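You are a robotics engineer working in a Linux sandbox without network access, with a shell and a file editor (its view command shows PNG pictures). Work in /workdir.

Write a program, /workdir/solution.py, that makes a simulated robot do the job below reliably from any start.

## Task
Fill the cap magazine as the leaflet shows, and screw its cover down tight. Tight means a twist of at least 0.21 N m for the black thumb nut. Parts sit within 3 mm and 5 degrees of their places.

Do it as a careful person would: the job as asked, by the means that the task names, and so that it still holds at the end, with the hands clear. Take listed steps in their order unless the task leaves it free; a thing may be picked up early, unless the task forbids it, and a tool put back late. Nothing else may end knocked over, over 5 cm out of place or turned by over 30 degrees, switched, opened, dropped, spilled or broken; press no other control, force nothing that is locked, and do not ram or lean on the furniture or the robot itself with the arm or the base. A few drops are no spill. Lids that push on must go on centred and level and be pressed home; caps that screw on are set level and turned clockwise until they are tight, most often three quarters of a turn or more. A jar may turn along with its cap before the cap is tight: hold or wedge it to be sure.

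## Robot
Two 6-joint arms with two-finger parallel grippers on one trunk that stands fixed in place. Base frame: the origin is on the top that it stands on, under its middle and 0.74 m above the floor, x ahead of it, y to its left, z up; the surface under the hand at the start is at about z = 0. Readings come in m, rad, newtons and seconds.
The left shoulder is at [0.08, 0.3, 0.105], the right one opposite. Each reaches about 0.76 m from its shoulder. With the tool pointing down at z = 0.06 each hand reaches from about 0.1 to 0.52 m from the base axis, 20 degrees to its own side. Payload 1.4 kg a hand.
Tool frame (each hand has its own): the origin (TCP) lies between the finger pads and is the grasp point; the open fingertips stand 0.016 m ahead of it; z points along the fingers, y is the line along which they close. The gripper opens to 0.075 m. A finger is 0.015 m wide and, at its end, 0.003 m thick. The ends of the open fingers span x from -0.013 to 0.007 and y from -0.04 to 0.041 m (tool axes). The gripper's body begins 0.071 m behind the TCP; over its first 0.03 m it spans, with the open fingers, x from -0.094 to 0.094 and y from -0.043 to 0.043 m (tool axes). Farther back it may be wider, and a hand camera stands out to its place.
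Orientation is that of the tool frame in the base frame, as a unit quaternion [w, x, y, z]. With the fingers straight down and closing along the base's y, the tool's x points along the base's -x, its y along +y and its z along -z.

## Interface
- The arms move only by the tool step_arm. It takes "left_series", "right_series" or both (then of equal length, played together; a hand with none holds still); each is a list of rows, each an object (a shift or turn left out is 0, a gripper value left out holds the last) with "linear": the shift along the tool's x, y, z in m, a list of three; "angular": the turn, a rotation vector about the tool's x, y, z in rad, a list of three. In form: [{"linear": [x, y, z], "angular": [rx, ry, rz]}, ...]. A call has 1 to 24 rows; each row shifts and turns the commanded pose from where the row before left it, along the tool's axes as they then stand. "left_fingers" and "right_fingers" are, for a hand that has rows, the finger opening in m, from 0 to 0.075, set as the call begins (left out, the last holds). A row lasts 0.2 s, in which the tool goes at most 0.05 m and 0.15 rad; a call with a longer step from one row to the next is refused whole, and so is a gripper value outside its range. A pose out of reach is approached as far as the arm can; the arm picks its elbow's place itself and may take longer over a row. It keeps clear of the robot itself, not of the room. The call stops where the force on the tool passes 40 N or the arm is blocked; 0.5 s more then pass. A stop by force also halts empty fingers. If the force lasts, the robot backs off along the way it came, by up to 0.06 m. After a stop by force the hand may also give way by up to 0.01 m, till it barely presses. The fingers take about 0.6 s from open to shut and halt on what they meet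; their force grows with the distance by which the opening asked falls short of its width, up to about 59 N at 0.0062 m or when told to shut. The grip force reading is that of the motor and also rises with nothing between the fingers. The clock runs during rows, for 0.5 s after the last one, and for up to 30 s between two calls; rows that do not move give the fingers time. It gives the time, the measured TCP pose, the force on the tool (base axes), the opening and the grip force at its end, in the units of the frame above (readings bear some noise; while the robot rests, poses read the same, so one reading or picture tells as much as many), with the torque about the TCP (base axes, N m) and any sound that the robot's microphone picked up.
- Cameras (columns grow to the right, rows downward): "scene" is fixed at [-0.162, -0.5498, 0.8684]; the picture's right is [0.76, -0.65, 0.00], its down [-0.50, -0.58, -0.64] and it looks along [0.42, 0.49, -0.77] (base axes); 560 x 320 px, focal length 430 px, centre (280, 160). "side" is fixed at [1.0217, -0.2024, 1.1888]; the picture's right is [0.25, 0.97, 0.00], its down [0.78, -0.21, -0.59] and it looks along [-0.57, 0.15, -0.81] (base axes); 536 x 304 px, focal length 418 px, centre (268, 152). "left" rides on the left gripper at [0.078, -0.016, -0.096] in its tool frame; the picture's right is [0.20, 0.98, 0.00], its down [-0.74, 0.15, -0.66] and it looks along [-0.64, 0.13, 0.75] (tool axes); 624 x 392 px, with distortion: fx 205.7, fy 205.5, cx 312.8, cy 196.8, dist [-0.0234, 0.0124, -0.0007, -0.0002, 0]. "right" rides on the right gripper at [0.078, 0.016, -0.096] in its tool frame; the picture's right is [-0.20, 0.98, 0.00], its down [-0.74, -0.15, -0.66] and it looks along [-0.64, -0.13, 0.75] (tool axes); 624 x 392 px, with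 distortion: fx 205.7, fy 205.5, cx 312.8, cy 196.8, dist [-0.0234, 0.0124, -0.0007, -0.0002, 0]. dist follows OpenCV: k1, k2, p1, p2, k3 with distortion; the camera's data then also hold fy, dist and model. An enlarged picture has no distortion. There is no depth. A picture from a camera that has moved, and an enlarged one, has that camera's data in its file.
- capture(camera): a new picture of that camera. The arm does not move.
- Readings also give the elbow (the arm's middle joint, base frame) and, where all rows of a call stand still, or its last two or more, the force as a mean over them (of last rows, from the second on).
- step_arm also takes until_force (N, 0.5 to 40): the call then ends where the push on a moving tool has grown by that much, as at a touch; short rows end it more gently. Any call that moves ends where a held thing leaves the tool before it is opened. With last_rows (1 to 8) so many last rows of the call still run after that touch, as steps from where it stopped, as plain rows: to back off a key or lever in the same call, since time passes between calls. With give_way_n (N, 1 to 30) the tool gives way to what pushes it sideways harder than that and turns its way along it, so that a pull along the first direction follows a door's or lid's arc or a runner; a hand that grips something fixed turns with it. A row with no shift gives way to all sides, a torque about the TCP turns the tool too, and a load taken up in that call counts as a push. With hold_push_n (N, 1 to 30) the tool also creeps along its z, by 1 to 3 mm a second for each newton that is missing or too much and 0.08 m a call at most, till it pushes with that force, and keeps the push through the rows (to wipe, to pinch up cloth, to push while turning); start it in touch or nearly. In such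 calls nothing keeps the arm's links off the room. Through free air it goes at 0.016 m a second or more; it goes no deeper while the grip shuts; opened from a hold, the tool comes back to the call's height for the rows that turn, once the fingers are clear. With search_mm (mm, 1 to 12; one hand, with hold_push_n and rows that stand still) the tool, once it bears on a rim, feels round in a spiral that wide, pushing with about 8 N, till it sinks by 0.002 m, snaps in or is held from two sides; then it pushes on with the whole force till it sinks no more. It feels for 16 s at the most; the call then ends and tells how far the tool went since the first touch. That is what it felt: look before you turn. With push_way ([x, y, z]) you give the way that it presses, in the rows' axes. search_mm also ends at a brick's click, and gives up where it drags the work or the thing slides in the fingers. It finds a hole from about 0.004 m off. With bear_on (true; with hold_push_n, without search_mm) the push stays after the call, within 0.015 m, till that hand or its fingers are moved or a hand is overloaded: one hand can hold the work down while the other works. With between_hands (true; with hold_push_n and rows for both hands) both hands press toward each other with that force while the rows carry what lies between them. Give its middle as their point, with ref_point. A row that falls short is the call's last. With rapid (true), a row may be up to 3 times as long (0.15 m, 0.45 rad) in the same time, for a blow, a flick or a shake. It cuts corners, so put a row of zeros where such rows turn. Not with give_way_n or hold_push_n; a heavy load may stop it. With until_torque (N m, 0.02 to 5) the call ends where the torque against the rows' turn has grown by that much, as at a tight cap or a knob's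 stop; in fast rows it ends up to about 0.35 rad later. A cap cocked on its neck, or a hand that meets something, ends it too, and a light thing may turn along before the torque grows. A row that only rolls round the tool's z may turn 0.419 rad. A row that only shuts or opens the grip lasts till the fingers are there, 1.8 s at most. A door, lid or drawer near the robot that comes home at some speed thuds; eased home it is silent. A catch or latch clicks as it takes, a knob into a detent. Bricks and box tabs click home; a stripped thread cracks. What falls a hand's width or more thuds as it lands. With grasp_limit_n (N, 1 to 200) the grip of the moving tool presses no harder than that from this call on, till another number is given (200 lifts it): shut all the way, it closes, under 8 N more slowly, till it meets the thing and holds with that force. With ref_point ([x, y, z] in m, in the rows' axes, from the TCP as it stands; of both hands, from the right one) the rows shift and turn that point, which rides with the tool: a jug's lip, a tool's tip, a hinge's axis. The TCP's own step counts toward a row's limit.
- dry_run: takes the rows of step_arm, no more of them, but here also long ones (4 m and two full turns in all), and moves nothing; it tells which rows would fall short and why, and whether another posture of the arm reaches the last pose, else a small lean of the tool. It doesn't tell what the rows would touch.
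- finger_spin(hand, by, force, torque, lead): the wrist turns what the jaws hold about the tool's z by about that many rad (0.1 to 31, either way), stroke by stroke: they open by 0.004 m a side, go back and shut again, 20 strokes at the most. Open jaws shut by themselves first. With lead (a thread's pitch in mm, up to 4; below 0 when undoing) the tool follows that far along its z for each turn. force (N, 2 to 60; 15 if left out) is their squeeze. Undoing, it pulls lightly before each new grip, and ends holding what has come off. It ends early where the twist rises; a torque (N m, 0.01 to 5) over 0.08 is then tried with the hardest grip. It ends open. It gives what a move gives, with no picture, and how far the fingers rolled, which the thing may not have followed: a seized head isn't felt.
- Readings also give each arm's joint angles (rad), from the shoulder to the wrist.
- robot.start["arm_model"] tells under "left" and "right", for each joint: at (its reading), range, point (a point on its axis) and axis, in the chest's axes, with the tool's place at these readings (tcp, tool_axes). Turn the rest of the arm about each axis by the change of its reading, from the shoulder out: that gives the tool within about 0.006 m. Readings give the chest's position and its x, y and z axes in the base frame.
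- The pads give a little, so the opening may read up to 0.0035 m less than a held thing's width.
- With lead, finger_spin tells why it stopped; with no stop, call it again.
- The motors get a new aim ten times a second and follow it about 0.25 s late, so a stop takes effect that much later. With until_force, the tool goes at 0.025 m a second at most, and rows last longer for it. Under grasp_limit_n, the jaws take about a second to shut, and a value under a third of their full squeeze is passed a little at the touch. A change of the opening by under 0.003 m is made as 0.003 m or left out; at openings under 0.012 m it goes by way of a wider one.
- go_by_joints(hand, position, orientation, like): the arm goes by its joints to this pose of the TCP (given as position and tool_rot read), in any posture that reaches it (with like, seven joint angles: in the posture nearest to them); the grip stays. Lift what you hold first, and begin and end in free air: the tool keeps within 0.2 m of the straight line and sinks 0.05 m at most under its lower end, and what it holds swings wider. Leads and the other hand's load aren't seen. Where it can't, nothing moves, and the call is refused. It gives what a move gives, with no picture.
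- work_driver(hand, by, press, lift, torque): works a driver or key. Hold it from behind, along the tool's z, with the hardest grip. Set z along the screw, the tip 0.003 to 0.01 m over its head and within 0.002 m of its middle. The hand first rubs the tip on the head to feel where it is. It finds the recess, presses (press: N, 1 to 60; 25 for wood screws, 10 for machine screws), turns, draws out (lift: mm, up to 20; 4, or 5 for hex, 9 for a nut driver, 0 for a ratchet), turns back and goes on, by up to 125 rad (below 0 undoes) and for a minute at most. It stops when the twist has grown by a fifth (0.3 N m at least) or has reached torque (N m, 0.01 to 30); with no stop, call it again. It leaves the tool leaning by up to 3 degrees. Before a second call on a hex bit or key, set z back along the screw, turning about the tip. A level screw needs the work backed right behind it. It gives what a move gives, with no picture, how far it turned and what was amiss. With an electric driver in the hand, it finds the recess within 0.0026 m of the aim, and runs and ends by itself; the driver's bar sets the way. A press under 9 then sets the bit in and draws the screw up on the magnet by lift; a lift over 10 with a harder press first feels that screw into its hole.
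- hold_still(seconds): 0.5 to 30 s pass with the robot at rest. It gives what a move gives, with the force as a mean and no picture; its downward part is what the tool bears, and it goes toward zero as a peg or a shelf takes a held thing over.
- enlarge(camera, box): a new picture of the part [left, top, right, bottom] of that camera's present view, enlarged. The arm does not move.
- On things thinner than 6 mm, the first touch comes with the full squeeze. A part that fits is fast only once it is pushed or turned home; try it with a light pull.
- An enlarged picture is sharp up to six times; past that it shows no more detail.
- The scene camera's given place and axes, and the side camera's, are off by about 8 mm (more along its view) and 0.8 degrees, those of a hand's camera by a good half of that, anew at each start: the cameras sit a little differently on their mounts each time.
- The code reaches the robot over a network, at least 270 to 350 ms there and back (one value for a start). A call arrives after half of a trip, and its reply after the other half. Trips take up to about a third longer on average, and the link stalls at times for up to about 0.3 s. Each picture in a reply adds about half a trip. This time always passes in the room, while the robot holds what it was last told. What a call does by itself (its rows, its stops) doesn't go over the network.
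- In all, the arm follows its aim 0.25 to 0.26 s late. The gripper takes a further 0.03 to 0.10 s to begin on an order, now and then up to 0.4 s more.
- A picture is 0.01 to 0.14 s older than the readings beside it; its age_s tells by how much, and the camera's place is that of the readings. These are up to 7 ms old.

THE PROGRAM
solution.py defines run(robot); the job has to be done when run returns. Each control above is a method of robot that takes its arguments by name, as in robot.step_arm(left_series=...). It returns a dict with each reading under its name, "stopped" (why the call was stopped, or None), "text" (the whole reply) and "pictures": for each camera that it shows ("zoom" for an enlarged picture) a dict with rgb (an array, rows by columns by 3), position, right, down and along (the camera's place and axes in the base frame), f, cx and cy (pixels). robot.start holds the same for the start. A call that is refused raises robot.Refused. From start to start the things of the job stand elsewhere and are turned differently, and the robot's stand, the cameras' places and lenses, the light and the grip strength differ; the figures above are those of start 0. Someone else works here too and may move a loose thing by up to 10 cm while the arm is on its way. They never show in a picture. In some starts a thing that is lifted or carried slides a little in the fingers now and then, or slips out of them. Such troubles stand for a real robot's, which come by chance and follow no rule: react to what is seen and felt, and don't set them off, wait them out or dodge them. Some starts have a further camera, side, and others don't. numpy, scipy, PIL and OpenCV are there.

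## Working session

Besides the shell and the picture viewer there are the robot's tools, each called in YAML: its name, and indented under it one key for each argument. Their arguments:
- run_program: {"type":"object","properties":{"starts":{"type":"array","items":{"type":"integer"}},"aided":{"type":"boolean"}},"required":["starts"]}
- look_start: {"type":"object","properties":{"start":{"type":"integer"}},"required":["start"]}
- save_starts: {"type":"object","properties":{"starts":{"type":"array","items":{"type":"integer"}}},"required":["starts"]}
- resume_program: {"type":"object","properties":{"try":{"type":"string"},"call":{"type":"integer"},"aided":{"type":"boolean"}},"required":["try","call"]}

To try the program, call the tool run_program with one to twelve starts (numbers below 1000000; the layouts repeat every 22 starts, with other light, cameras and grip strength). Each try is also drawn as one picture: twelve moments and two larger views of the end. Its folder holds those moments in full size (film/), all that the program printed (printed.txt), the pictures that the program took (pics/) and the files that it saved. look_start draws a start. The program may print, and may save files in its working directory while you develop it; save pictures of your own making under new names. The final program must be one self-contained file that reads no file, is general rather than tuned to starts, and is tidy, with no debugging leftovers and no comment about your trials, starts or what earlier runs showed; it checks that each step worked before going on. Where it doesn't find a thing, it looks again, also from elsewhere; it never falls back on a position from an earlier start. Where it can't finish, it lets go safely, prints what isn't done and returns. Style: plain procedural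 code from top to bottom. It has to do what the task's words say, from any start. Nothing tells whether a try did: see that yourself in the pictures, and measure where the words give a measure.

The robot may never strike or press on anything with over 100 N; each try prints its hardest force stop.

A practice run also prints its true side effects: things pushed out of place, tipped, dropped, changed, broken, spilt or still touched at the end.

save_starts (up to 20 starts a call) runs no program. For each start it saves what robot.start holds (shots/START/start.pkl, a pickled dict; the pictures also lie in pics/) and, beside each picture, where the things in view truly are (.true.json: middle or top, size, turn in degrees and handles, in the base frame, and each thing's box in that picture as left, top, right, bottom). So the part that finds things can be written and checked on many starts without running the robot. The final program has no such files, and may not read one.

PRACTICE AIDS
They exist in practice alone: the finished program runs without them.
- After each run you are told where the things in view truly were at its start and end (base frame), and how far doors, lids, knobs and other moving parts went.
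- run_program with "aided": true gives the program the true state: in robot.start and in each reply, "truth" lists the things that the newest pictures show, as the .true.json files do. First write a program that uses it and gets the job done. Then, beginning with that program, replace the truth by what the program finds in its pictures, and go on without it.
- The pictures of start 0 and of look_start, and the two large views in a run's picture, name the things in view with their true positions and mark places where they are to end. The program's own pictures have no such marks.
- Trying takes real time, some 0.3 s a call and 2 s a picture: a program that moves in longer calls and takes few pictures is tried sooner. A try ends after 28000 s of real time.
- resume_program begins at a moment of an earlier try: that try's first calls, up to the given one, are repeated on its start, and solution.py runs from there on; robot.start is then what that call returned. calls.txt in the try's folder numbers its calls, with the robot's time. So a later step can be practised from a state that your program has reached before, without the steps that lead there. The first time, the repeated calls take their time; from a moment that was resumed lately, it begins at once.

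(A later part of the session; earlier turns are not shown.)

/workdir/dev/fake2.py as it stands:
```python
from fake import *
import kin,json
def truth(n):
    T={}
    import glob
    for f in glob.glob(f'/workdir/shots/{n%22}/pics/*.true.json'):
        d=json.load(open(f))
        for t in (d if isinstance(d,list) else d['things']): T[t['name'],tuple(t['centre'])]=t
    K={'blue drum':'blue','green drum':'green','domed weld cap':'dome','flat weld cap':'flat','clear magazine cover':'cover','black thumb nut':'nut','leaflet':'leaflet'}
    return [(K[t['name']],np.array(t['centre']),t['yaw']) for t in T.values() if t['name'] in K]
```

```bash
cd /workdir && cat src/77_fallen.py src/80_handle.py
```

```text
# ---------------------------------------------------------------- things that were moved or have fallen

def lowest(kind, pose):
    return hull(kind, pose, 0)[:, 2].min()


def toppled(thing):
    return thing.kind in SMALL and lean(thing.pose) > 0.3


def about_middle(kind, R, middle):
    return frame(R, middle) @ frame(p=-HEIGHT[kind] / 2 * UP)


def tumbles(kind, yaw):
    """Groups of rotations that a fallen thing may have."""
    around = np.arange(16) * np.pi / 8
    if kind in SMALL:
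        leans = (0.6, np.pi / 2, 2.2) if kind in CAPS else (np.pi / 2,)
        return np.concatenate([about(1, [0, np.pi])] + [about(2, around) @ about(1, a) for a in leans])[:, None]
    leans = [turn(a * about(2, around[::2])[:, 0]) for a in (0.2, 0.45)]
    return np.concatenate([[np.eye(3)], *leans])[:, None] @ about(2, yaw + TURNS[kind][::2])


def shrunk(pic, by):
    images = {key: cv2.resize(pic[key], None, fx=1 / by, fy=1 / by, interpolation=cv2.INTER_AREA) for key in ('rgb', 'free')}
    return dict(images, pose=pic['pose'], **{key: pic[key] / by for key in ('f', 'cx', 'cy')})


def merit(pic, kind, guess, pose, share):
    """How good a fit is, by the edges that match, by how likely a thing is to lie so, and by its agreement with the guess."""
    low = lowest(kind, pose)
    unsteady = abs(np.sin(2 * lean(pose))) * (kind in SMALL and low < 0.02)
    likely = np.interp(low, (-0.02, -0.006, 0.06, 0.08), (0.5, 1, 1, 0.5)) * (1 - 0.3 * unsteady)
    return share * len(showing(pic, MODELS[kind], pose)[0]) ** 0.25 * likely * (1.05 if pose[:3, 2] @ guess[:3, 2] > 0.95 else 1)


def match_fallen(pic, kind, guess):
    """Fit a thing that may be turned any way and lie at any height on the line of sight. Returns its pose and share."""
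    eye, model, spread = pic['pose'][:3, 3], MODELS[kind], [0.02] * 3 + [0.3] * 3
    middles = np.array([dropped_to(frame(p=middle_of(kind, guess)), eye, z)[:3, 3] for z in (0.01, 0.03, 0.052)])
    size, reach = (16, 0.008) if kind in SMALL else (80, 0.025)
    small = shrunk(pic, max(1, pic['f'] * RADIUS[kind] / norm(middles[0] - eye) / size))
    groups = [about_middle(kind, R[:, None], middles).reshape(-1, 4, 4) for R in tumbles(kind, heading(guess))]
    rough = [fit(small, model, slide(small, model, poses, reach), spread)[::2] for poses in [[guess], *groups]]
    rough = rough[:2] + sorted(rough[2:], key=lambda result: -merit(small, kind, guess, *result))[:7]
    flips = [np.eye(4), frame(about(0, np.pi), HEIGHT[kind] * UP)][:1 + (kind in SMALL)]
    starts = [slide(pic, model, [guess], reach)] + [fit(small, model, pose @ flip, spread)[0] for pose, _ in rough for flip in flips]
    return max((fit(pic, model, start, spread)[::2] for start in starts), key=lambda result: merit(pic, kind, guess, *result))


def at_rest(job, kind, pose, eye, ignore):
    """Where a thing nearly stands or lies on bare wood, make it do so exactly."""
    off = wrap(lean(pose), np.pi / 2)
    level = about_middle(kind, turn(-off * unit(np.cross(UP, pose[:3, 2]))) @ pose[:3, :3], middle_of(kind, pose))
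    level = dropped_to(level, eye, level[2, 3] - lowest(kind, level))
    bare = room_distance(job, middle_of(kind, level)[None] * (1, 1, 0), ignore)[0] > 0
    return level if bare and abs(off) < (0.35 if kind in SMALL else 0.05) and lowest(kind, pose) < 0.014 else pose


def inspect_fallen(job, arm, kind, guess, ignore=()):
    pic = close_up(job, arm, middle_of(kind, guess), 1.1 * max(RADIUS[kind], 0.013) + 0.015)
    if pic is None:
        return None
    pose, share = match_fallen(pic, kind, guess)
    if share < LEAST_SHARE[kind] + 0.05 or (kind in SMALL and colour_fits(job, pic, kind, pose) < 0.35):
        return None
    return at_rest(job, kind, pose, pic['pose'][:3, 3], ignore)


def lying_thing(kind, pose):
    """A thing at any pose; unless it stands on the table, it is of no use to the calibration."""
    thing = new_thing(kind, pose)
    if lean(pose) > 0.001 or abs(pose[2, 3]) > 0.001:
        thing.pose, thing.fallen = pose, True
    return thing


def seek(job, arm, kind, place):
    """Take an overview picture from here, and check the blobs nearest to a place until a lost thing is found."""
    pic = picture(job, arm)
    eye, known = pic['pose'][:3, 3], [middle_of(t.kind, t.pose) for t in job.things if t.kind in (kind, *SMALL)]
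    for _, blob in sorted(suspects(job, pic, [kind], True), key=lambda suspect: norm(suspect[1][:2, 3] - place[:2]))[:8]:
        if kind in SMALL and any(norm(np.cross(middle - eye, unit(blob[:3, 3] - eye))) < 0.009 for middle in known):
            continue
        guess = about_middle(kind, blob[:3, :3], dropped_to(blob, eye, HEIGHT[kind] / 2)[:3, 3])
        pose = inspect_fallen(job, arm, kind, guess)
        if pose is not None and not any(norm(middle_of(kind, pose) - other) < 0.012 for other in known + job.phantoms):
            job.things.append(lying_thing(kind, pose))
            return


def find_again(job, kind, place):
    """Look for a lost thing, first around the place where it was and then all over the table."""
    arms = sorted(job.arms, key=lambda arm: norm(place - shoulder(arm.hand)))
    x, y, _ = place - shoulder(arms[0].hand)
    swing, radius = np.arctan2(y, x) * SIDE[arms[0].hand], np.hypot(x, y)
    near = [(arms[0], (swing + aside, np.clip(radius - back, 0.17, 0.37), 0.15, roll, 0.15 * (radius > 0.4)))
            for aside, back, roll in ((0, 0.08, 0.4), (0.2, 0.02, -0.6), (-0.2, 0.12, 0), (0, -0.1, 0.9))]
    for arm, view in near + [look for amount in (0, 2) for look in product(arms, varied_views(job, amount))]:
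        if not lacking(job, kind):
            return
        if go_to_view(job, arm, view):
            seek(job, arm, kind, place)
# ---------------------------------------------------------------- choosing grips

# Height of the fingertips above a thing's foot when it is gripped, and its width there.
GRIPS = {'blue': (0.018, 0.024), 'green': (0.018, 0.024), 'dome': (0.01, 0.016), 'flat': (0.012, 0.016),
         'nut': (0.005, 0.029), 'cover': (0.009, 0.015)}
# Ways to grip, the most worthy first: how far the hand leans, and how far it keeps back from a wall beside the thing.
TILTS = np.radians([0, 8, -8, 16, -16, 23, -23, 29, -29, 36, -36, 44, -44])
STYLES = sorted(((1 - 0.9 * abs(tilt)) * (1 - 200 * back), tilt, back) for tilt in TILTS for back in (0, 0.003))[::-1]
TIPPING = np.radians(np.arange(-40, 41, 4))
YAWS = np.arange(36) * np.pi / 18
HOVER = 0.035
TAKING, LEAVING = 0.016, 0.008
# How far above its seat a thing first meets what it goes onto, and how far above it the seat is first looked at.
ENTRY = {'blue': STUD_TOP, 'green': STUD_TOP, 'dome': POCKET_DEPTH, 'flat': POCKET_DEPTH,
         'cover': STUD_TOP - HUB_TOP, 'nut': STUD_TOP - HUB_TOP - PLATE}
RISE = {'blue': 0.061, 'green': 0.061, 'dome': 0.035, 'flat': 0.035, 'cover': 0.035, 'nut': 0.025}
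DRUM_FOR = {'dome': 'blue', 'flat': 'green'}


def fingertips(place, yaw, tilt):
    """The tool pose that has the fingertips at a place, closing level and leaning about that line."""
    return frame(about(2, yaw) @ about(1, -tilt) @ DOWN, place) @ frame(p=(0, 0, -0.0155))


def grip_of(kind, tilt, back=0.0):
    """The tool's pose in the frame of the thing that it holds."""
    return fingertips((back, 0, GRIPS[kind][0] + 0.006 * np.sin(abs(tilt))), 0, tilt)


def spins(pose, yaws):
    return pose @ frame(about(2, yaws))


def comfort(job, arm, tools, rise, opening, ignore):
    """How well, up to 1, the arm can come down by rise to each tool pose; below 0 where it can't."""
    Q = readings_for(arm, np.array([tools, shifted(tools, rise * UP)]))
    spare = np.nan_to_num(np.minimum(Q - LOW, HIGH - Q).min((0, 2)), nan=-1.0)
    score = np.minimum(spare - 0.05, 0.4) / 0.4
    able = score > 0
    if able.any():
        both = Q[:, able].reshape(-1, 6)
        room = np.minimum((clearance(job, arm, both, opening, None, [*ignore, *job.arms]) - 0.001) / 0.005,
                          (guard_gap(arm.hand, both, opening) + 0.006) / 0.03)
        score[able] = np.minimum(score[able], room.reshape(2, -1).min(0)) * (1 - 0.1 * np.sum(Q[0, able, 4:] ** 2, 1))
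    return score * (1 - job.variety * job.random.random(len(score)))


def leaving_comfort(job, arm, kind, tools, ignore):
    return comfort(job, arm, shifted(tools, 0.005 * UP), RISE[kind] - 0.005, GRIPS[kind][1] + LEAVING, ignore)


def best_plan(job, thing, goals):
    """The best way to take a thing to one of the goals with one grip, or None."""
    kind, width = thing.kind, GRIPS[thing.kind][1]
    best, turning = SimpleNamespace(score=0.0, arm=None), kind == 'nut' and goals[0][2, 3] > DECK
    for (worth, tilt, back), arm in product(STYLES, job.arms):
        if worth < best.score or (back and (turning or kind not in SMALL)) or (turning and abs(tilt) > TILTS[1]):
            continue
        grips = spins(np.eye(4), YAWS[::18] if kind == 'cover' else YAWS) @ grip_of(kind, tilt, back)
        taking = comfort(job, arm, spun(thing) @ grips, HOVER, width + TAKING, [thing])
        grips, taking = grips[taking > 0], taking[taking > 0]
        for goal in goals if len(grips) else []:
            if kind in SMALL:
                grips, taking = grips[[taking.argmax()]], taking[[taking.argmax()]]
                ends = spins(goal, YAWS)
            else:
                ends = goal[None]
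            leaving = leaving_comfort(job, arm, kind, ends @ grips, [thing])
            scores = np.where(leaving > 0, worth * np.sqrt(np.abs(taking * leaving)), 0)
            if turning:
                scores *= np.clip(np.sum(leaving > 0) / 9 - 1, 0, 1)
            k = scores.argmax()
            if scores[k] > best.score:
                best = SimpleNamespace(score=scores[k], thing=thing, arm=arm, grip=grips[k % len(grips)], goal=ends[k % len(ends)])
    return best if best.arm is not None else None


def free_spots(job, kind, near, ignore=()):
    """Poses on the table with room for a thing and the fingers, the nearest first."""
    places = np.array(list(product(np.arange(0.14, 0.5, 0.03), np.arange(-0.6, 0.61, 0.03), [0.0])))
    places = places[room_distance(job, places + 0.004 * UP, ignore) > min(RADIUS[kind], 0.05) + 0.025]
    return frame(p=places[np.argsort(norm(places - near, axis=1))])


def relay_plan(job, thing, goals):
    """A plan that takes a thing to a free spot from where it can be taken to one of the goals, or None."""
    best, worth = None, 0.0
    for spot in free_spots(job, thing.kind, (goals[0][:3, 3] + thing.pose[:3, 3]) / 2)[:90:3]:
        there = best_plan(job, thing, [spins(spot, heading(spun(thing)))])
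        onward = there and best_plan(job, new_thing(thing.kind, there.goal), goals)
        if onward and min(there.score, onward.score) > worth:
            best, worth = there, min(there.score, onward.score)
        if worth > 0.4:
            break
    return best


def parking(job, arm, kind, grip, spots, ignore=()):
    """The score and the pose of the best way to leave a thing on one of the spots; a small one may also lie down."""
    poses = fingertips((0, 0, 0), 0, TIPPING) @ inv(grip)
    leans = np.array([lean(pose) for pose in poses])
    worths = np.maximum(1 - leans / 0.4, 0.3 * (1 - np.abs(leans - np.pi / 2) / 0.4) * (kind in SMALL))
    best, goal = 0.0, None
    for k in np.argsort(-worths)[:3]:
        ends = (spots[:, None] @ spins(np.eye(4), YAWS) @ shifted(poses[k], -lowest(kind, poses[k]) * UP)).reshape(-1, 4, 4)
        # A lying thing is best taken again with its foot pointing away from the arm's base.
        inward = np.sum(unit(ends[:, :2, 3] - shoulder(arm.hand)[:2]) * ends[:, :2, 2], 1)
        scores = worths[k] * (1 - 0.3 * inward) * np.maximum(comfort(job, arm, ends @ grip, HOVER, GRIPS[kind][1] + LEAVING, ignore), 0)
        scores *= room_distance(job, carry(ends, thing_balls(kind)[:, :3]), ignore).min(1) > 0.008
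        if scores.max() > best:
            best, goal = scores.max(), ends[scores.argmax()]
    return best, goal


def tipping_plan(job, thing):
    """A plan that takes a toppled part with the hand leaning one way, to put it down leaning the other way, or None."""
    kind, (x, y, z) = thing.kind, thing.pose[:3, 2]
    yaws = np.arctan2(y, x) + (YAWS if z < -0.97 else YAWS[::18])
    place = carry(thing.pose, [(0, 0, 0.0095 if kind == 'nut' else 0.0115)])[0] - 0.001 * UP
    spots, best = free_spots(job, kind, place, [thing])[:24:6], None
    for arm, tilt in product(job.arms, TIPPING[::2]):
        tools = fingertips(place, yaws, tilt)
        taking = comfort(job, arm, tools, HOVER, GRIPS[kind][1] + TAKING, [thing])
        for k in [k for k in np.argsort(-taking)[:2] if taking[k] > 0]:
            grip = inv(thing.pose) @ tools[k]
            score, goal = parking(job, arm, kind, grip, spots, [thing])
            if score * taking[k] ** 0.5 > (best.score if best else 0):
                best = SimpleNamespace(score=score * taking[k] ** 0.5, thing=thing, arm=arm, grip=grip, goal=goal)
    return best


# ---------------------------------------------------------------- picking and placing

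def hover_at(job, arm, tool, rise, opening=None):
    return travel(job, arm, readings_for(arm, shifted(tool, rise * UP)), opening)


def distance_from(arm, M):
    return norm(gap(tool_pose(arm), M) * (1, 1, 0.6, 0.1, 0.1, 0.1))


def settle(job, arm, M, tolerance=0.001):
    """Go to a pose, and correct what the soft joints leave over. Returns whether the tool is nearly there."""
    for _ in range(4):
        if distance_from(arm, M) < tolerance or not shift_to(job, arm, M):
            break
    return distance_from(arm, M) < tolerance + 0.003


def forget(job, thing):
    job.things = without(job.things, thing)


def sight_part(job, arm, thing, reach):
    """Look at a thing from close by. Returns its pose as seen from here, or None."""
    if thing.fallen:
        pose = inspect_fallen(job, arm, thing.kind, thing.pose, [thing])
        if pose is not None:
            thing.pose, thing.spin = pose, heading(pose)
        return pose
    found = inspect(job, arm, thing.kind, spun(thing), reach, (0.0,) if thing.kind in SMALL else np.arange(-2, 3) * 0.05)
    return found and take_in(job, arm, thing, *found)


def shifted_like(kind, planned, seen):
    """The planned pose of a thing moved to where it is seen, and turned with it if it is long and lies level."""
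    long = 1 if kind == 'cover' else 2
    a, b = complex(*planned[:2, long]), complex(*seen[:2, long])
    return about_middle(kind, about(2, np.angle(b / a) if abs(a) > 0.5 else 0) @ planned[:3, :3], middle_of(kind, seen))


def grasp(job, plan):
    """Come down on a thing as planned, looking twice, and shut the fingers. Returns whether it got that far."""
    arm, thing, kind = plan.arm, plan.thing, plan.thing.kind
    pose = planned = spun(thing)
    middle = middle_of(kind, planned)
    make_way(job, arm)
    if not hover_at(job, arm, planned @ plan.grip, HOVER, GRIPS[kind][1] + TAKING):
        return False
    for reach, rise in ((0.012, 0.02), (0.005, 0.0)):
        seen = sight_part(job, arm, thing, reach)
        # A thing that was missed here before and then found again from elsewhere is merely hidden from this side.
        if seen is None and thing.loose and rise > 0 and not any(norm(middle - place) < 0.01 for place in job.missed):
            job.missed.append(middle)
            forget(job, thing)
            return False
        if seen is not None and seen[:3, 2] @ planned[:3, 2] < 0.9:
            return False
        pose = pose if seen is None else shifted_like(kind, planned, seen)
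        if not settle(job, arm, shifted(pose @ plan.grip, rise * UP)) and rise == 0:
            shift_to(job, arm, shifted(tool_pose(arm), HOVER * UP))
            return False
    set_fingers(job, arm, 0.0)
    if arm.opening < 0.004 and seen is None:
        job.phantoms.append(middle)
    arm.load = SimpleNamespace(kind=kind, pose=inv(tool_pose(arm)) @ pose, origin=upright(*pose[:2, 3], 0, heading(pose)))
    arm.load.pose[1, 3] = 0
    return True


def pick(job, plan):
    """Take a thing up as planned. Returns whether the hand holds it."""
    if not grasp(job, plan):
        return False
    arm = plan.arm
    forget(job, plan.thing)
    shift_to(job, arm, shifted(tool_pose(arm), HOVER * UP))
    return abs(arm.opening - GRIPS[arm.load.kind][1]) < 0.004 and sight_load(job, arm)


def ease_off(job, arm):
    """Take the push off what the hand bears on."""
    start = tool_pose(arm)[2, 3]
    for _ in range(8):
        if job.reply[arm.hand + '_force'][2] < 3 or tool_pose(arm)[2, 3] > start + 0.002:
            break
        send(job, arm, [shifted(arm.aim, 0.003 * UP)])


def load_pose(arm):
    return tool_pose(arm) @ arm.load.pose


def sight_holder(job, arm, holder, near, reach):
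    """Look at the magazine or at a drum on it, around a point. Returns its pose as seen from here, or None."""
    turns = np.arange(-3, 4) * 0.08 if holder.kind in SPINDLE_Y else (0.0,)
    found = inspect(job, arm, holder.kind, spun(holder), reach, turns, near, 0.1 * (holder.kind == 'magazine'))
    return found and take_in(job, arm, holder, *found)


def line_up(job, arm, holder, seat):
    """Bring the load over its seat, which is given in the holder's frame. Returns the seat's pose, or None."""
    kind, goal = arm.load.kind, spun(holder) @ seat
    if not hover_at(job, arm, goal @ inv(arm.load.pose), RISE[kind]):
        return None
    for reach in (0.01, 0.004):
        near = None if kind in (*CAPS, 'cover') else (carry(holder.pose, [(*seat[:2, 3], 0.02)])[0], 0.052)
        pose = sight_holder(job, arm, holder, near, reach)
        if not sight_load(job, arm):
            return None
        goal = goal if pose is None else pose @ seat
        settle(job, arm, shifted(goal, (ENTRY[kind] + 0.004) * UP) @ inv(arm.load.pose))
    return goal


def push_home(job, arm, goal):
    """Lower the load into its seat, keeping it centred until it enters. Returns whether it went home."""
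    entry, inside = ENTRY[arm.load.kind], 0.006 if arm.load.kind in CAPS else 0.0035
    for _ in range(16):
        off = gap(goal, load_pose(arm))[:3]
        above = off[2] > entry + 0.0025
        step = 0.003 if above else np.clip(off[2] + 0.003, 0.005, 0.008)
        aside = off[:2] * (off[2] > entry - 0.001)
        shift_to(job, arm, shifted(tool_pose(arm), (*-aside, -step)), 0.004)
        height = load_pose(arm)[2, 3] - goal[2, 3]
        if height < -0.002 or (off[2] - height < 0.3 * step and not above):
            return height < inside
    return False


def let_go(job, arm):
    ease_off(job, arm)
    set_fingers(job, arm, GRIPS[arm.load.kind][1] + LEAVING)
    arm.load = None
    settle(job, arm, shifted(tool_pose(arm), HOVER * UP), 0.004)


def seats_for(job, kind):
    """What a kind goes onto, and the free seats in that holder's frame."""
    magazine = of_kind(job, 'magazine')[0]
    if kind in SPINDLE_Y:
        return magazine, spins(upright(0, SPINDLE_Y[kind], 0, np.pi), np.arange(5) * 2 * np.pi / 5)
    if kind == 'cover':
        return magazine, spins(upright(0, 0, HUB_TOP), [0, np.pi])
    if kind == 'nut':
        holder, places = magazine, np.array([(0, y, HUB_TOP + PLATE) for y in SPINDLE_Y.values()])
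    else:
        holder, places = of_kind(job, DRUM_FOR[kind], False)[0], POCKETS + (DRUM_TOP - POCKET_DEPTH) * UP
    taken = [thing.seat[:3, 3] for thing in of_kind(job, kind, False)]
    return holder, frame(p=[place for place in places if all(norm(place - other) > 0.01 for other in taken)])


def seen_in_seat(job, arm, part):
    kind = part.kind
    pose = sight_holder(job, arm, part.holder, None, 0.005)
    goal = (spun(part.holder) if pose is None else pose) @ part.seat
    found = inspect(job, arm, kind, goal, 0.006, (0.0,) if kind in SMALL else np.arange(-2, 3) * 0.05)
    if found is None or norm(np.cross(found[1][:3, 3] - goal[:3, 3], unit(goal[:3, 3] - found[0]['pose'][:3, 3]))) > 0.002:
        return False
    if kind in SPINDLE_Y:
        part.holder = None
        take_in(job, arm, part, *found)
    return True


def check_seated(job, arm, kind, holder, seat):
    """See, if need be from several sides, that a part which was let go sits in its seat, and count it as placed if so."""
    part = new_thing(kind, spun(holder) @ seat)
    part.loose, part.holder, part.seat = False, holder, seat
    job.things.append(part)
    others = shifted(spins(part.pose, [0.5, -0.5, 1.1, -1.1]) @ inv(part.pose) @ tool_pose(arm), 0.01 * UP)
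    if seen_in_seat(job, arm, part) or any(hover_at(job, arm, tool, 0) and seen_in_seat(job, arm, part) for tool in others):
        return True
    forget(job, part)
    return False
```

```bash
cd /workdir && cat src/85_nuts.py src/90_run.py; cat dev/wrap.py; cat dev/build.py
```

```text
# ---------------------------------------------------------------- screwing

LEAD = 0.00125 / (2 * np.pi)
TWIST_WANTED, TWIST_ENOUGH = 0.33, 0.24


def stroke(job, arm, nut, grip):
    """The clockwise turns of a nut, a row apart, through which the arm can take it with one grip."""
    yaws = -np.arange(47) * 2 * np.pi / 47
    able = comfort(job, arm, spins(nut, yaws) @ grip, 0.012, GRIPS['nut'][1] + TAKING, []) > 0
    runs = [np.argmin(np.roll(able, -k)) for k in range(47)]
    return yaws[np.argmax(runs)] + yaws[max(max(runs) - 25, 0) // 2:][:min(max(runs), 25)]


def helix(nut, yaws):
    return shifted(spins(nut, yaws), np.outer(LEAD * (yaws - yaws[0]), UP))


def follow(job, arm, tools, **options):
    """Move as along the tool poses, the first of which stands for the present one."""
    path = tool_at(arm.hand, readings_for(arm, tools))
    offset = gap(path[0], arm.aim)
    return send(job, arm, [nudged(M, offset) for M in path[1:]], **options)


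def twist(job, arm):
    return job.reply[arm.hand + '_wrist_torque'][2]


def catch_thread(job, arm, goal):
    """Press the nut onto its stud and turn it. Returns whether it then withstands a light pull."""
    grip = inv(arm.load.pose)
    yaws = stroke(job, arm, goal, grip)
    settle(job, arm, shifted(spins(goal, yaws[0]), (ENTRY['nut'] + 0.004) * UP) @ grip)
    shift_to(job, arm, shifted(spins(goal, yaws[0]), (ENTRY['nut'] - 0.0045) * UP) @ grip)
    follow(job, arm, helix(shifted(goal, ENTRY['nut'] * UP), yaws) @ grip, until_torque=0.3)
    aim, height = arm.aim, tool_pose(arm)[2, 3]
    send(job, arm, line(aim, shifted(aim, 0.016 * UP), 0.005))
    caught = tool_pose(arm)[2, 3] < height + 0.004
    if caught:
        send(job, arm, line(arm.aim, shifted(aim, 0.004 * UP)))
    return caught


def regrip(job, arm, nut, grip, yaws):
    """Open the fingers, turn back to the start of the stroke and grip again."""
    set_fingers(job, arm, GRIPS['nut'][1] + 0.014)
    tools = spins(nut, yaws) @ grip
    back = tools[np.argmin(norm(gap(tool_pose(arm), tools), axis=1))::-1]
    follow(job, arm, back)
    settle(job, arm, tools[0])
    set_fingers(job, arm, 0.0)


def wind_up(job, arm, nut, grip, start, idle):
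    """Turn the seated nut on slowly. Returns the most twist that it bore, beyond that of idle turning."""
    most = 0.0
    for k in range(10):
        follow(job, arm, spins(nut, start - 0.045 * (k + np.array([0, 0.33, 0.67, 1, 1, 1]))) @ grip)
        most = max(most, twist(job, arm) - idle)
        if most > TWIST_WANTED:
            break
    follow(job, arm, spins(nut, start - 0.045 * (k + np.array([1, 0.5, 0]))) @ grip)
    return most


def screw_down(job, arm, goal):
    """Turn a nut that has caught its thread, stroke by stroke. Returns whether it got tight."""
    grips = [grip_of('nut', tilt) for tilt in TILTS[:3]]
    grip = max(grips, key=lambda g: len(stroke(job, arm, goal, g)) + 30 * lean(g))
    yaws = stroke(job, arm, goal, grip)
    height, idle, borne, seated = ENTRY['nut'] - 0.0016, [], [], False
    for _ in range(30):
        nut = shifted(goal, max(height, 0) * UP)
        regrip(job, arm, nut, grip, yaws)
        if seated:
            borne.append(wind_up(job, arm, nut, grip, yaws[0], np.median(idle or [0.1])))
            if borne[-1] > TWIST_WANTED or np.sum(np.array(borne) > TWIST_ENOUGH) > 2:
                return True
            regrip(job, arm, nut, grip, yaws)
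        seated = not follow(job, arm, helix(nut, yaws) @ grip, until_torque=0.3)
        if not seated:
            idle.append(twist(job, arm))
            seated = idle[-1] > np.median(idle) + 0.12
        height -= LEAD * (yaws[0] - yaws[-1])
    return max(borne, default=0) > TWIST_ENOUGH
# ---------------------------------------------------------------- the job

NAMES = {'blue': 'blue drum', 'green': 'green drum', 'dome': 'domed cap', 'flat': 'flat cap', 'cover': 'cover', 'nut': 'thumb nut'}
FEELING = np.vstack([np.zeros((2, 3)), ring(0.0013, 0, n=6)[[3, 0, 2, 5, 4, 1], :3]])


def new_job(robot):
    arms = [SimpleNamespace(hand=hand, error=ERROR_MEAN, load=None, lens=robot.start['pictures'][hand]) for hand in SIDE]
    job = SimpleNamespace(robot=robot, arms=arms, things=[], sightings=[], clutter=None, random=np.random.default_rng(0),
                          overviews=[], dismissed=[], missed=[], phantoms=[], wood=[125, 0.28, 0.42], variety=0.0, slack_nuts=0)
    note(job, robot.start)
    for arm in arms:
        arm.aim = tool_at(arm.hand, arm.q)
        pic = dict(arm.lens, hand=arm.hand, q=arm.q, pose=true_camera(arm.hand, arm.q, arm.error))
        blank_hand(pic, tool_pose(arm), arm.opening)
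        job.overviews.append(pic)
    chart(job)
    return job


def place(job, arm, holder, seat):
    """Put the load into a seat and let go; if it bears on the rim, try again a little aside. Returns whether it sits there."""
    kind = arm.load.kind
    for aside in FEELING:
        if kind == 'nut':
            seat = spins(seat, stroke(job, arm, spun(holder) @ seat, inv(arm.load.pose))[0])
        elif kind in CAPS:
            seat = spins(seat, YAWS[leaving_comfort(job, arm, kind, spins(spun(holder) @ seat, YAWS) @ inv(arm.load.pose), []).argmax()])
        goal = line_up(job, arm, holder, shifted(seat, aside))
        if goal is None:
            break
        if catch_thread(job, arm, goal) if kind == 'nut' else push_home(job, arm, goal):
            if kind == 'nut' and not screw_down(job, arm, goal):
                job.slack_nuts += 1
            let_go(job, arm)
            return check_seated(job, arm, kind, holder, seat)
        shift_to(job, arm, shifted(goal, RISE[kind] * UP) @ inv(arm.load.pose))
    return False


def askew(job, drum):
    return wrap(drum.spin - heading(of_kind(job, 'magazine')[0].pose) - np.pi, 2 * np.pi / 5)


def true_up(job, drum):
    """Turn a drum on its spindle until a pocket faces the front, as on the leaflet."""
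    for _ in range(3):
        plan = abs(askew(job, drum)) > 0.035 and best_plan(job, drum, [spun(drum)])
        if plan and grasp(job, plan):
            settle(job, plan.arm, spins(load_pose(plan.arm), -askew(job, drum)) @ inv(plan.arm.load.pose))
            let_go(job, plan.arm)
            sight_holder(job, plan.arm, drum, None, 0.005)


def set_down(job, arm, spot):
    """Leave the load on the table."""
    kind = arm.load.kind
    if hover_at(job, arm, spot @ inv(arm.load.pose), HOVER):
        if sight_load(job, arm):
            settle(job, arm, shifted(spot, 0.008 * UP) @ inv(arm.load.pose))
        push_home(job, arm, spot)
        if lean(spot) < 0.05:
            job.things.append(new_thing(kind, upright(*load_pose(arm)[:2, 3], 0, heading(load_pose(arm)))))
        let_go(job, arm)


def empty_hand(job, arm):
    """Put aside whatever the hand still holds, if need be where it came from."""
    for k in range(0, 96, 12):
        if arm.load is None or arm.opening < 0.009:
            arm.load = None
            return
        spots = np.concatenate([free_spots(job, arm.load.kind, tool_pose(arm)[:3, 3])[k:k + 24:4], [arm.load.origin]])
        spot = parking(job, arm, arm.load.kind, inv(arm.load.pose), spots)[1]
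        set_down(job, arm, arm.load.origin if spot is None else spot)


def next_plan(job, kind, goals):
    """A plan for a loose part, a fallen or hard one first, and whether it leads straight to a goal."""
    loose = of_kind(job, kind, True)
    for parts in ([part for part in loose if part.fallen], [part for part in loose if not part.fallen]):
        plans = list(filter(None, (best_plan(job, part, goals) for part in parts if not toppled(part))))
        if plans:
            return min(plans, key=lambda plan: plan.score), True
        for part in parts:
            plan = tipping_plan(job, part) if toppled(part) else relay_plan(job, part, goals)
            if plan:
                return plan, False
    return None, False


def fell_home(job, kind, holder, seats):
    """Whether a part that slipped from the fingers has dropped right into a seat."""
    for part, seat in product(of_kind(job, kind, True), seats):
        step = gap(spun(holder) @ seat, part.pose)
        if kind != 'nut' and norm(step[:3]) < 0.007 and lean(part.pose) < 0.15:
            forget(job, part)
            arm = min(job.arms, key=lambda arm: norm(tool_pose(arm)[:3, 3] - part.pose[:3, 3]))
            if check_seated(job, arm, kind, holder, spins(seat, 0 if kind not in SPINDLE_Y else wrap(step[5], 2 * np.pi / 5))):
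                return True
            job.things.append(part)
    return False


def fit_part(job, kind):
    """Put one more part of a kind in its place; after a mishap look for it again and try another way."""
    holder, seats = seats_for(job, kind)
    last_place = holder.pose[:3, 3]
    for attempt in range(12):
        job.variety = min(0.2 * attempt, 0.8)
        if attempt or not of_kind(job, kind, True):
            find_again(job, kind, last_place)
        if fell_home(job, kind, holder, seats):
            return True
        plan, direct = next_plan(job, kind, spun(holder) @ seats)
        if plan is None:
            return False
        arm = plan.arm
        if pick(job, plan):
            if direct and place(job, arm, holder, inv(spun(holder)) @ plan.goal):
                return True
            if not direct and not toppled(plan.thing):
                set_down(job, arm, plan.goal)
        empty_hand(job, arm)
        last_place = tool_pose(arm)[:3, 3]
        if arm.load is not None:
            return False
    return False


def run(robot):
    job = new_job(robot)
    to_do = ['blue', 'green'] + ['dome'] * 5 + ['flat'] * 5 + ['cover'] + ['nut'] * 2
    try:
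        survey(job)
        while to_do and of_kind(job, 'magazine') and fit_part(job, to_do[0]):
            kind = to_do.pop(0)
            if kind in (*SPINDLE_Y, *CAPS):
                true_up(job, of_kind(job, DRUM_FOR.get(kind, kind), False)[0])
    except robot.Refused as refusal:
        print('The robot refused a call:', refusal)
    for arm in job.arms:
        empty_hand(job, arm)
        park(job, arm)
    if to_do:
        print('Not done, still to be put in place:', ', '.join(NAMES[kind] for kind in to_do))
    if job.slack_nuts:
        print('Not done:', job.slack_nuts, 'thumb nut(s) did not get tight.')
    if not to_do and not job.slack_nuts:
        print('The magazine is filled and its cover is screwed down tight.')
"""dev helpers: call counting, logging, checkpoints"""
import sys,os,pickle,time,re
sys.path.insert(0,'/workdir/dev')
os.environ.setdefault('OMP_NUM_THREADS','1')
import main
from main import *
import vis
from fake2 import truth
cv2.setNumThreads(1)
np.set_printoptions(precision=3,suppress=True,linewidth=200)
START=int(re.findall(r'start(\d+)',os.getcwd())[-1]) if 'start' in os.getcwd() else 0
_out=[None]
def log(*a):
    if _out[0] is None: _out[0]=open('out.txt','w')
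    print(f'[{Proxy.n} {Proxy.t:.0f}]',*a,file=_out[0],flush=True)
class Proxy:
    n=0;t=0;last=None
    def __init__(s,r): s.r=r;s.start=r.start;s.Refused=r.Refused
    def __getattr__(s,name):
        f=getattr(s.r,name)
        def g(**k):
            Proxy.n+=1
            r=f(**k);Proxy.t=r.get('t',Proxy.t)
            if r.get('stopped'): log('STOP',name,r['stopped'])
            for key in r:
                if 'out of reach' in key: log('REACH',key,r[key])
                if 'sound' in key.lower() or 'heard' in key.lower(): log('SOUND',key,r[key])
            return r
        return g
def checkpoint(job,name):
    keep=job.robot,job.overviews,job.reply
    job.robot=None;job.overviews=[{k:v for k,v in p.items() if k!='edges'} for p in job.overviews] if name=='survey' else []
    job.reply={k:v for k,v in job.reply.items() if k!='pictures'}
    pickle.dump((job,Proxy.n),open(f'ck_{name}.pkl','wb'));job.robot,job.overviews,job.reply=keep
    log('CHECKPOINT',name,Proxy.n)
def restore(robot,path):
    job,n=pickle.load(open(path,'rb'));job.robot=robot and Proxy(robot);Proxy.n=n
    for t in job.things+[s.thing for s in job.sightings if s.thing is not None]:
        for k in('holder','seat','fallen'): t.__dict__.setdefault(k,None)
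    for k,v in dict(variety=0.,slack_nuts=0,missed=[],phantoms=[]).items(): job.__dict__.setdefault(k,v)
    return job
def mm(v): return np.round(np.asarray(v)*1e3,1)
def report(job):
    T=truth(START);offs=[]
    for t in job.things:
        c=[x for x in T if x[0]==t.kind and t.kind!='leaflet']
        if c: x=min(c,key=lambda x:norm(x[1][:2]-t.pose[:2,3]));offs.append((t,t.pose[:2,3]-x[1][:2]))
    m=np.median([o for _,o in offs],0)
    return f'common {mm(m)} '+'; '.join(f"{t.kind} {mm(norm(o-m)):.0f}/{sum(s.thing is t for s in job.sightings)}" for t,o in offs)+' | '+str({k:len(of_kind(job,k))-n for k,n in NEEDED.items() if len(of_kind(job,k))!=n})
def overlay(pic,kind,pose,col=(255,0,255)):
    im=pic['rgb'].copy()
    for u,v in showing(pic,MODELS[kind],pose)[1]: cv2.circle(im,(int(round(u)),int(round(v))),0,col,-1)
    return im
IMS=[];REC=[]
def rec(pic,**k):
    os.makedirs('rec',exist_ok=True);p={a:b for a,b in pic.items() if a!='edges'}
    p['rgb']=cv2.imencode('.png',p['rgb'])[1];p['free']=cv2.imencode('.png',p['free'].astype(np.uint8))[1]
    pickle.dump(dict(k,n=Proxy.n,pic=p),open(f'rec/{Proxy.n:05d}.pkl','wb'))
def load_rec(f):
    r=pickle.load(open(f,'rb'));p=r['pic'];p['rgb']=cv2.imdecode(p['rgb'],-1);p['free']=cv2.imdecode(p['free'],-1).astype(np.float32);return r
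def tag(im,text,size=(400,250)):
    h,w=im.shape[:2];k=min(size[0]/w,size[1]/h);im=cv2.resize(im,None,fx=k,fy=k,interpolation=cv2.INTER_AREA)
    cv2.putText(im,text,(2,12),0,.45,(255,255,0),1);return im
def over(pic,model,pose,text):
    im=pic['rgb'].copy();im[pic['free']<.5]=(im[pic['free']<.5]*.8+(0,0,40)).astype(np.uint8)
    for u,v in showing(pic,model,pose)[1]: cv2.circle(im,(int(round(u)),int(round(v))),1,(255,0,255),-1)
    os.makedirs('ov',exist_ok=True);cv2.imwrite(f'ov/{Proxy.n:05d}.jpg',tag(im,f'{Proxy.n} {text}')[...,::-1])
QUIET=[False]
def trace(fits=True,moves=True):
    def wrapf(name,after):
        f=getattr(main,name)
        def g(*a,**k):
            r=f(*a,**k);after(r,*a,**k);return r
        setattr(main,name,g);globals()[name]=g
    last={}
    wrapf('close_up',lambda r,*a,**k:last.update(pic=r))
    wrapf('model_of',lambda r,job,kind,pose:last.update(kind=kind))
    def m(r,pic,model,pose,reach,turns):
        if not QUIET[0]: log(f'  match {last.get("kind")} share {r[2]:.2f} d',mm(gap(pose,r[0])))
        if fits: over(pic,model,r[0],f'{r[2]:.2f}');rec(pic,what='match',model=model if len(model)<0 else len(model),guess=pose,pose=r[0],share=r[2],kind=last.get('kind'),reach=reach,turns=turns)
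    wrapf('match',m)
    wrapf('best_fit',lambda r,*a,**k:last.update(share=max(r[2],0),prior=a[4] if len(a)>4 else None))
    def l(r,job,arm):
        P=arm.load.pose;log(f"  load {arm.load.kind} ok={r} share {last['share']:.2f} p",mm(P[:3,3]),'up',P[:3,2],'open',mm(arm.opening))
        if fits: over(last['pic'],MODELS[arm.load.kind],P,f"load {last['share']:.2f}");rec(last['pic'],what='load',kind=arm.load.kind,pose=P,guess=last['prior'],share=last['share'])
    wrapf('sight_load',l)
    if moves:
        wrapf('shift_to',lambda r,job,arm,M,*a,**k:log('    shift',r,mm(gap(tool_pose(arm),M)),'F',job.reply[arm.hand+'_force']))
    def ph(job,arm,goal,**kw):
        f=main.shift_to;tr=[]
        def g(*a,**k):
            r=f(*a,**k);tr.append(str(mm(gap(goal,load_pose(arm))[:3]))+f" {job.reply[arm.hand+'_force'][2]:.0f}N");return r
        main.shift_to=g
        try: return _ph(job,arm,goal,**kw)
        finally: main.shift_to=f;log('   steps',re.sub(r' +',' ',' '.join(tr)))
    _ph=main.push_home;main.push_home=ph
    if moves: wrapf('best_plan',lambda p,job,t,*a:log('plan',t.kind,t.pose[:2,3],None if p is None else (p.arm.hand,round(float(p.score),2),round(np.degrees(np.pi-lean(p.grip))))))
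    wrapf('settle',lambda r,job,arm,M,*a:r or log('  settle FAILED',mm(gap(tool_pose(arm),M))))
    wrapf('seen_in_seat',lambda r,job,arm,p:r or log('  seen_in_seat False',p.kind))
    wrapf('travel',lambda r,job,arm,*a,**k:r or log('  travel FAILED',arm.hand,a))
    wrapf('pick',lambda r,job,p:log('pick',p.thing.kind,r,'open',mm(p.arm.opening),p.arm.hand,round(float(p.score),2),round(np.degrees(np.pi-lean(p.grip))),p.thing.pose[:2,3]))
    wrapf('push_home',lambda r,job,arm,goal,**k:log('push_home',r,mm(gap(goal,load_pose(arm))),'F',job.reply[arm.hand+'_force']))
    wrapf('line_up',lambda r,job,arm,*a:log('line_up',None if r is None else mm(gap(r,load_pose(arm)))))
    wrapf('check_seated',lambda r,job,arm,kind,*a:log('SEATED',kind,r))
    wrapf('catch_thread',lambda r,job,arm,goal:log('catch_thread',r,mm(gap(goal,load_pose(arm))[:3]),'F',job.reply[arm.hand+'_force']))
    wrapf('follow',lambda r,job,arm,T,**k:(k and not r or len(T)==6) and log('    follow',r,len(T),'z',mm(tool_pose(arm)[:3,3]-T[-1][:3,3]),'F',job.reply[arm.hand+'_force'],'T',job.reply[arm.hand+'_wrist_torque'],'q6',round(arm.q[5],3),'grip',job.reply[arm.hand+'_gripper_force']))
    wrapf('wind_up',lambda r,job,arm,*a:log('wind_up',round(r,3),'idle',a[-1]))
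    wrapf('grasp',lambda r,job,p:p.thing.loose or log('TRUE_UP',r,p.thing.kind,askew(job,p.thing)))
    wrapf('screw_down',lambda r,*a:log('screw_down',r))
    wrapf('set_down',lambda r,job,arm,spot:log('SET DOWN',spot[:2,3],arm.load is None))
    wrapf('find_again',lambda r,job,kind,p:log('FIND AGAIN',kind,p,'lacking',lacking(job,kind),[t.pose[:2,3] for t in of_kind(job,kind,True)]))
    wrapf('relay_plan',lambda r,job,t,g:log('RELAY',t.kind,t.pose[:2,3],r and (r.goal[:2,3],r.score)))
    def inf(r,job,arm,kind,guess,*a):
        log('  fallen',kind,'guess',middle_of(kind,guess),'->',None if r is None else (middle_of(kind,r),round(np.degrees(lean(r)))),'share',round(last.get('fshare',-1),2))
        if last.get('pic') is not None: over(last['pic'],MODELS[kind],last['fpose'],f"fallen {last['fshare']:.2f}");rec(last['pic'],what='fallen',kind=kind,guess=guess,pose=r)
    wrapf('match_fallen',lambda r,*a:last.update(fpose=r[0],fshare=r[1]))
    wrapf('inspect_fallen',inf)
    wrapf('tipping_plan',lambda r,job,t:log('TIPPING',t.kind,t.pose[:3,3],t.pose[:3,2],r and (r.arm.hand,r.goal[:3,3],round(np.degrees(lean(r.goal))),round(r.score,2))))
    wrapf('fell_home',lambda r,*a:r and log('FELL HOME'))
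    def sv(job):
        QUIET[0]=True;_survey(job);QUIET[0]=False;log('SURVEY',report(job),'mag',[(t.pose[:2,3],round(heading(t.pose),3)) for t in of_kind(job,'magazine')],'edges',job.edges);checkpoint(job,'survey')
    _survey=main.survey;main.survey=sv
    def fp(r,job,kind):
        n=sum(not t.loose for t in job.things if t.kind not in('magazine','leaflet'));log('FIT',kind,r,n);checkpoint(job,str(n) if r else 'fail')
        if r and kind in('dome','flat'): log('  spin',[round(np.degrees(wrap(t.spin-heading(of_kind(job,'magazine')[0].pose)-np.pi,2*np.pi/5)),1) for t in job.things if t.kind in SPINDLE_Y])
    wrapf('fit_part',fp)
def guarded(f,*a):
    import traceback
    try: f(*a)
    except Exception: log('CRASH',traceback.format_exc());print('CRASH')
def rest(robot,path,n):
    job=restore(robot,'/workdir/runs/'+path)
    order=['blue','green']+['dome']*5+['flat']*5+['cover']+['nut']*2
    for k in order[sum(not t.loose for t in job.things if t.kind not in('magazine','leaflet')):][:n]:
        if not main.fit_part(job,k): break
        if k in(*SPINDLE_Y,*CAPS): main.true_up(job,of_kind(job,DRUM_FOR.get(k,k),False)[0])
import glob
src='\n\n'.join(open(f).read() for f in sorted(glob.glob('/workdir/src/*.py')))
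open('/workdir/dev/main.py','w').write(src)
```

```bash
cd /workdir && cat src/40_calibrate.py | head -110; grep -n "REACH\|STOP" runs/030_start34/out.txt | head -5; cat dev/drops.py; ls dev runs | head -120
```

```text
# ---------------------------------------------------------------- calibration
# An arm's error holds six joint offsets, the shift and turn of its camera, the sag of four joints per N m, and the
# shift and tilt of its base. It is estimated together with the places of the things from all sightings so far.

ERROR_MEAN = np.r_[np.zeros(12), 0.001, 0.002, 0.005, 0.01, np.zeros(5)]
ERROR_SPREAD = np.r_[[0.04] * 6, [0.004] * 3, [0.005] * 3, 0.002, 0.002, 0.004, 0.006, [0.007] * 3, 0.005, 0.005]
STANDING = np.array([1.0, 1.0, 2e-4, 1e-4, 1e-4, 10.0])


def base_error(hand, error):
    return frame(turn([*error[19:21], 0]), shoulder(hand) + error[16:19]) @ frame(p=-shoulder(hand))


def joint_error(hand, q, error):
    return error[:6] + weight_torques(hand, q) * np.r_[0, error[12:16], 0]


def true_links(hand, q, error):
    base = base_error(hand, error)
    return [base @ link for link in links(hand, q + joint_error(hand, q, error))]


def true_camera(hand, q, error):
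    return true_links(hand, q, error)[-1] @ camera_mount(hand, error[6:12])


def tool_pose(arm):
    return true_links(arm.hand, arm.q, arm.error)[-1]


def readings_for(arm, M):
    """The joint readings at which the tool truly lies at M."""
    q = joints_for(arm.hand, inv(base_error(arm.hand, arm.error)) @ M)
    return q - joint_error(arm.hand, q - arm.error[:6], arm.error)


def new_thing(kind, pose):
    """A thing that stands upright at a pose; spin is the way that a round thing was last seen to be turned."""
    place = upright(*pose[:3, 3], heading(pose) if kind in (*OBLONG, 'leaflet') else 0)
    return SimpleNamespace(kind=kind, pose=place, centre=place, spin=heading(pose), loose=kind not in ('magazine', 'leaflet'),
                           fallen=False, holder=None, seat=None)


def play_of(pic, pose):
    """Covariance of a sighting that the play in the arm's joints accounts for."""
    lever = np.eye(6)
    lever[:3, 3:] = np.cross(np.eye(3), pose[:3, 3] - pic['pose'][:3, 3]).T
    swing = 0.0017 * np.r_[np.cross(UP, pose[:3, 3] - shoulder(pic['hand'])), UP]
    return lever @ np.diag(np.square([0.0004] * 3 + [0.002] * 3)) @ lever.T + np.outer(swing, swing)


def scatter_of(information):
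    return inv(information + np.diag([100.0] * 3 + [0.01] * 3))


def add_sighting(job, pic, thing, pose, information):
    """Keep where a thing lay relative to the camera; a thing of None stands for the hand's own fingers."""
    play = np.diag(np.square([0.0002] * 3 + [0.002] * 3)) if thing is None else play_of(pic, pose)
    if thing is not None and thing.kind not in OBLONG:
        pose, play = pose @ upright(0, 0, 0, -heading(pose)), play + np.diag([0, 0, 0, 0, 0, 1])
    weight = np.linalg.cholesky(inv(scatter_of(information) + play)).T
    job.sightings.append(SimpleNamespace(hand=pic['hand'], q=pic['q'], thing=thing, weight=weight,
                                         seen=inv(pic['pose']) @ pose))


def misses(hand, sightings, error):
    on_hand = np.array([s.thing is None for s in sightings])[:, None, None]
    cameras = np.where(on_hand, camera_mount(hand, error[6:12]), true_camera(hand, np.array([s.q for s in sightings]), error))
    places = np.array([np.eye(4) if s.thing is None else s.thing.pose for s in sightings])
    return gap(places, cameras @ np.array([s.seen for s in sightings]))


def adjust(job, tolerances=(1000, 100, 15)):
    """Robust least squares over both arms' errors and the places of all things that were sighted."""
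    things = list({id(s.thing): s.thing for s in job.sightings if s.thing is not None}.values())
    n = len(ERROR_MEAN)
    column = {id(thing): 2 * n + 6 * k for k, thing in enumerate(things)}
    prior = 1 / np.square(np.concatenate([ERROR_SPREAD] * 2 + [STANDING] * len(things)))
    for tolerance in tolerances:
        H = np.diag(prior)
        b = prior * np.concatenate([ERROR_MEAN - arm.error for arm in job.arms] + [gap(t.pose, t.centre) for t in things])
        for k, arm in enumerate(job.arms):
            own = [s for s in job.sightings if s.hand == arm.hand]
            if not own:
                continue
            miss = misses(arm.hand, own, arm.error)
            slopes = np.stack([(misses(arm.hand, own, arm.error + 1e-6 * d) - miss) / 1e-6 for d in np.eye(n)], 2)
            for s, off, slope in zip(own, miss, slopes):
                index = np.arange(k * n, k * n + n)
                if s.thing is not None:
                    index, slope = np.r_[index, column[id(s.thing)] + np.arange(6)], np.c_[slope, -np.eye(6)]
                A, r = s.weight @ slope, s.weight @ off
                trust = 1 / (1 + r @ r / tolerance)
                H[np.ix_(index, index)] += trust * A.T @ A
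                b[index] -= trust * A.T @ r
        step = np.linalg.solve(H, b)
        for k, arm in enumerate(job.arms):
            arm.error = arm.error + step[k * n:k * n + n]
        for thing in things:
            thing.pose = nudged(thing.pose, step[column[id(thing)]:][:6])
            thing.centre = upright(*thing.pose[:2, 3], thing.centre[2, 3], heading(thing.pose))
7:[255 263] STOP step_arm stopped in row 6 (left hand): the held thing left the tool; the commanded pose is now the measured one
44:[328 364] REACH left hand out of reach, approached as far as the arm can row 17 (row 17: the arm would meet the robot's body; short by 0.008 m and 0.035 rad)
48:[329 366] REACH left hand out of reach, approached as far as the arm can row 1 (row 1: the arm would meet the robot's body; short by 0.016 m and 0.07 rad)
52:[330 368] REACH left hand out of reach, approached as far as the arm can row 1 (row 1: the arm would meet the robot's body; short by 0.015 m and 0.07 rad)
56:[331 371] REACH left hand out of reach, approached as far as the arm can row 1 (row 1: the arm would meet the robot's body; short by 0.016 m and 0.07 rad)
import sys;sys.path.insert(0,'/workdir/dev')
import wrap;wrap.trace(moves=False)
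from wrap import *
rng=np.random.default_rng(START);_travel=main.travel;count=[0]
def travel(job,arm,goal,*a,**k):
    if arm.load is None or hasattr(arm.load,'tried') or count[0]>=5: return _travel(job,arm,goal,*a,**k)
    arm.load.tried=True
    corners=route(job,arm,goal,0.015)
    if corners is None or rng.random()>.3: return _travel(job,arm,goal,*a,**k)
    Q=np.vstack([a+np.outer(eased(int(stretch(a,b)/.03)+2),b-a) for a,b in zip(corners,corners[1:])]);poses=list(tool_at(arm.hand,Q))
    send(job,arm,poses[:1+int(rng.random()**1.5*len(poses))]);count[0]+=1
    log('INJECT False',arm.load.kind,load_pose(arm)[:3,3]);set_fingers(job,arm,arm.opening+.015);set_fingers(job,arm,0.)
    return False
if START>=1000: main.travel=travel;main.screw_down_real=main.screw_down
def run(robot):
  guarded(main.run,Proxy(robot))
dev:
__pycache__
bot.py
build.py
drops.py
ed.py
errm.py
fake.py
fake2.py
full.py
kin.py
main.py
mont.py
res.py
sfm.py
show.py
stats.py
sum.sh
vis.py
wrap.py

runs:
001_start0
004_start4
005_start0
006_start0
006_start1
006_start19
007_start0
008_start0
010_start10
010_start13
010_start3
010_start8
011_start0
011_start10
011_start3
011_start8
012_start0
013_start0
014_start0
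015_start0
016_start0
017_start0
018_start0
019_start0
020_start0
021_start0
022_start1
022_start2
022_start3
022_start4
022_start5
022_start6
023_start4
024_start10
024_start13
024_start14
024_start18
024_start8
024_start9
025_start14
026_start0
026_start1
026_start2
026_start3
027_start1
027_start11
027_start12
027_start14
027_start18
027_start21
027_start3
027_start7
028_start0
028_start15
028_start16
028_start5
029_start0
029_start1
029_start12
029_start14
029_start15
029_start16
029_start17
029_start19
029_start20
029_start4
029_start5
029_start6
030_start1012
030_start1014
030_start1015
030_start1017
030_start1019
030_start1021
030_start1025
030_start23
030_start34
030_start38
```

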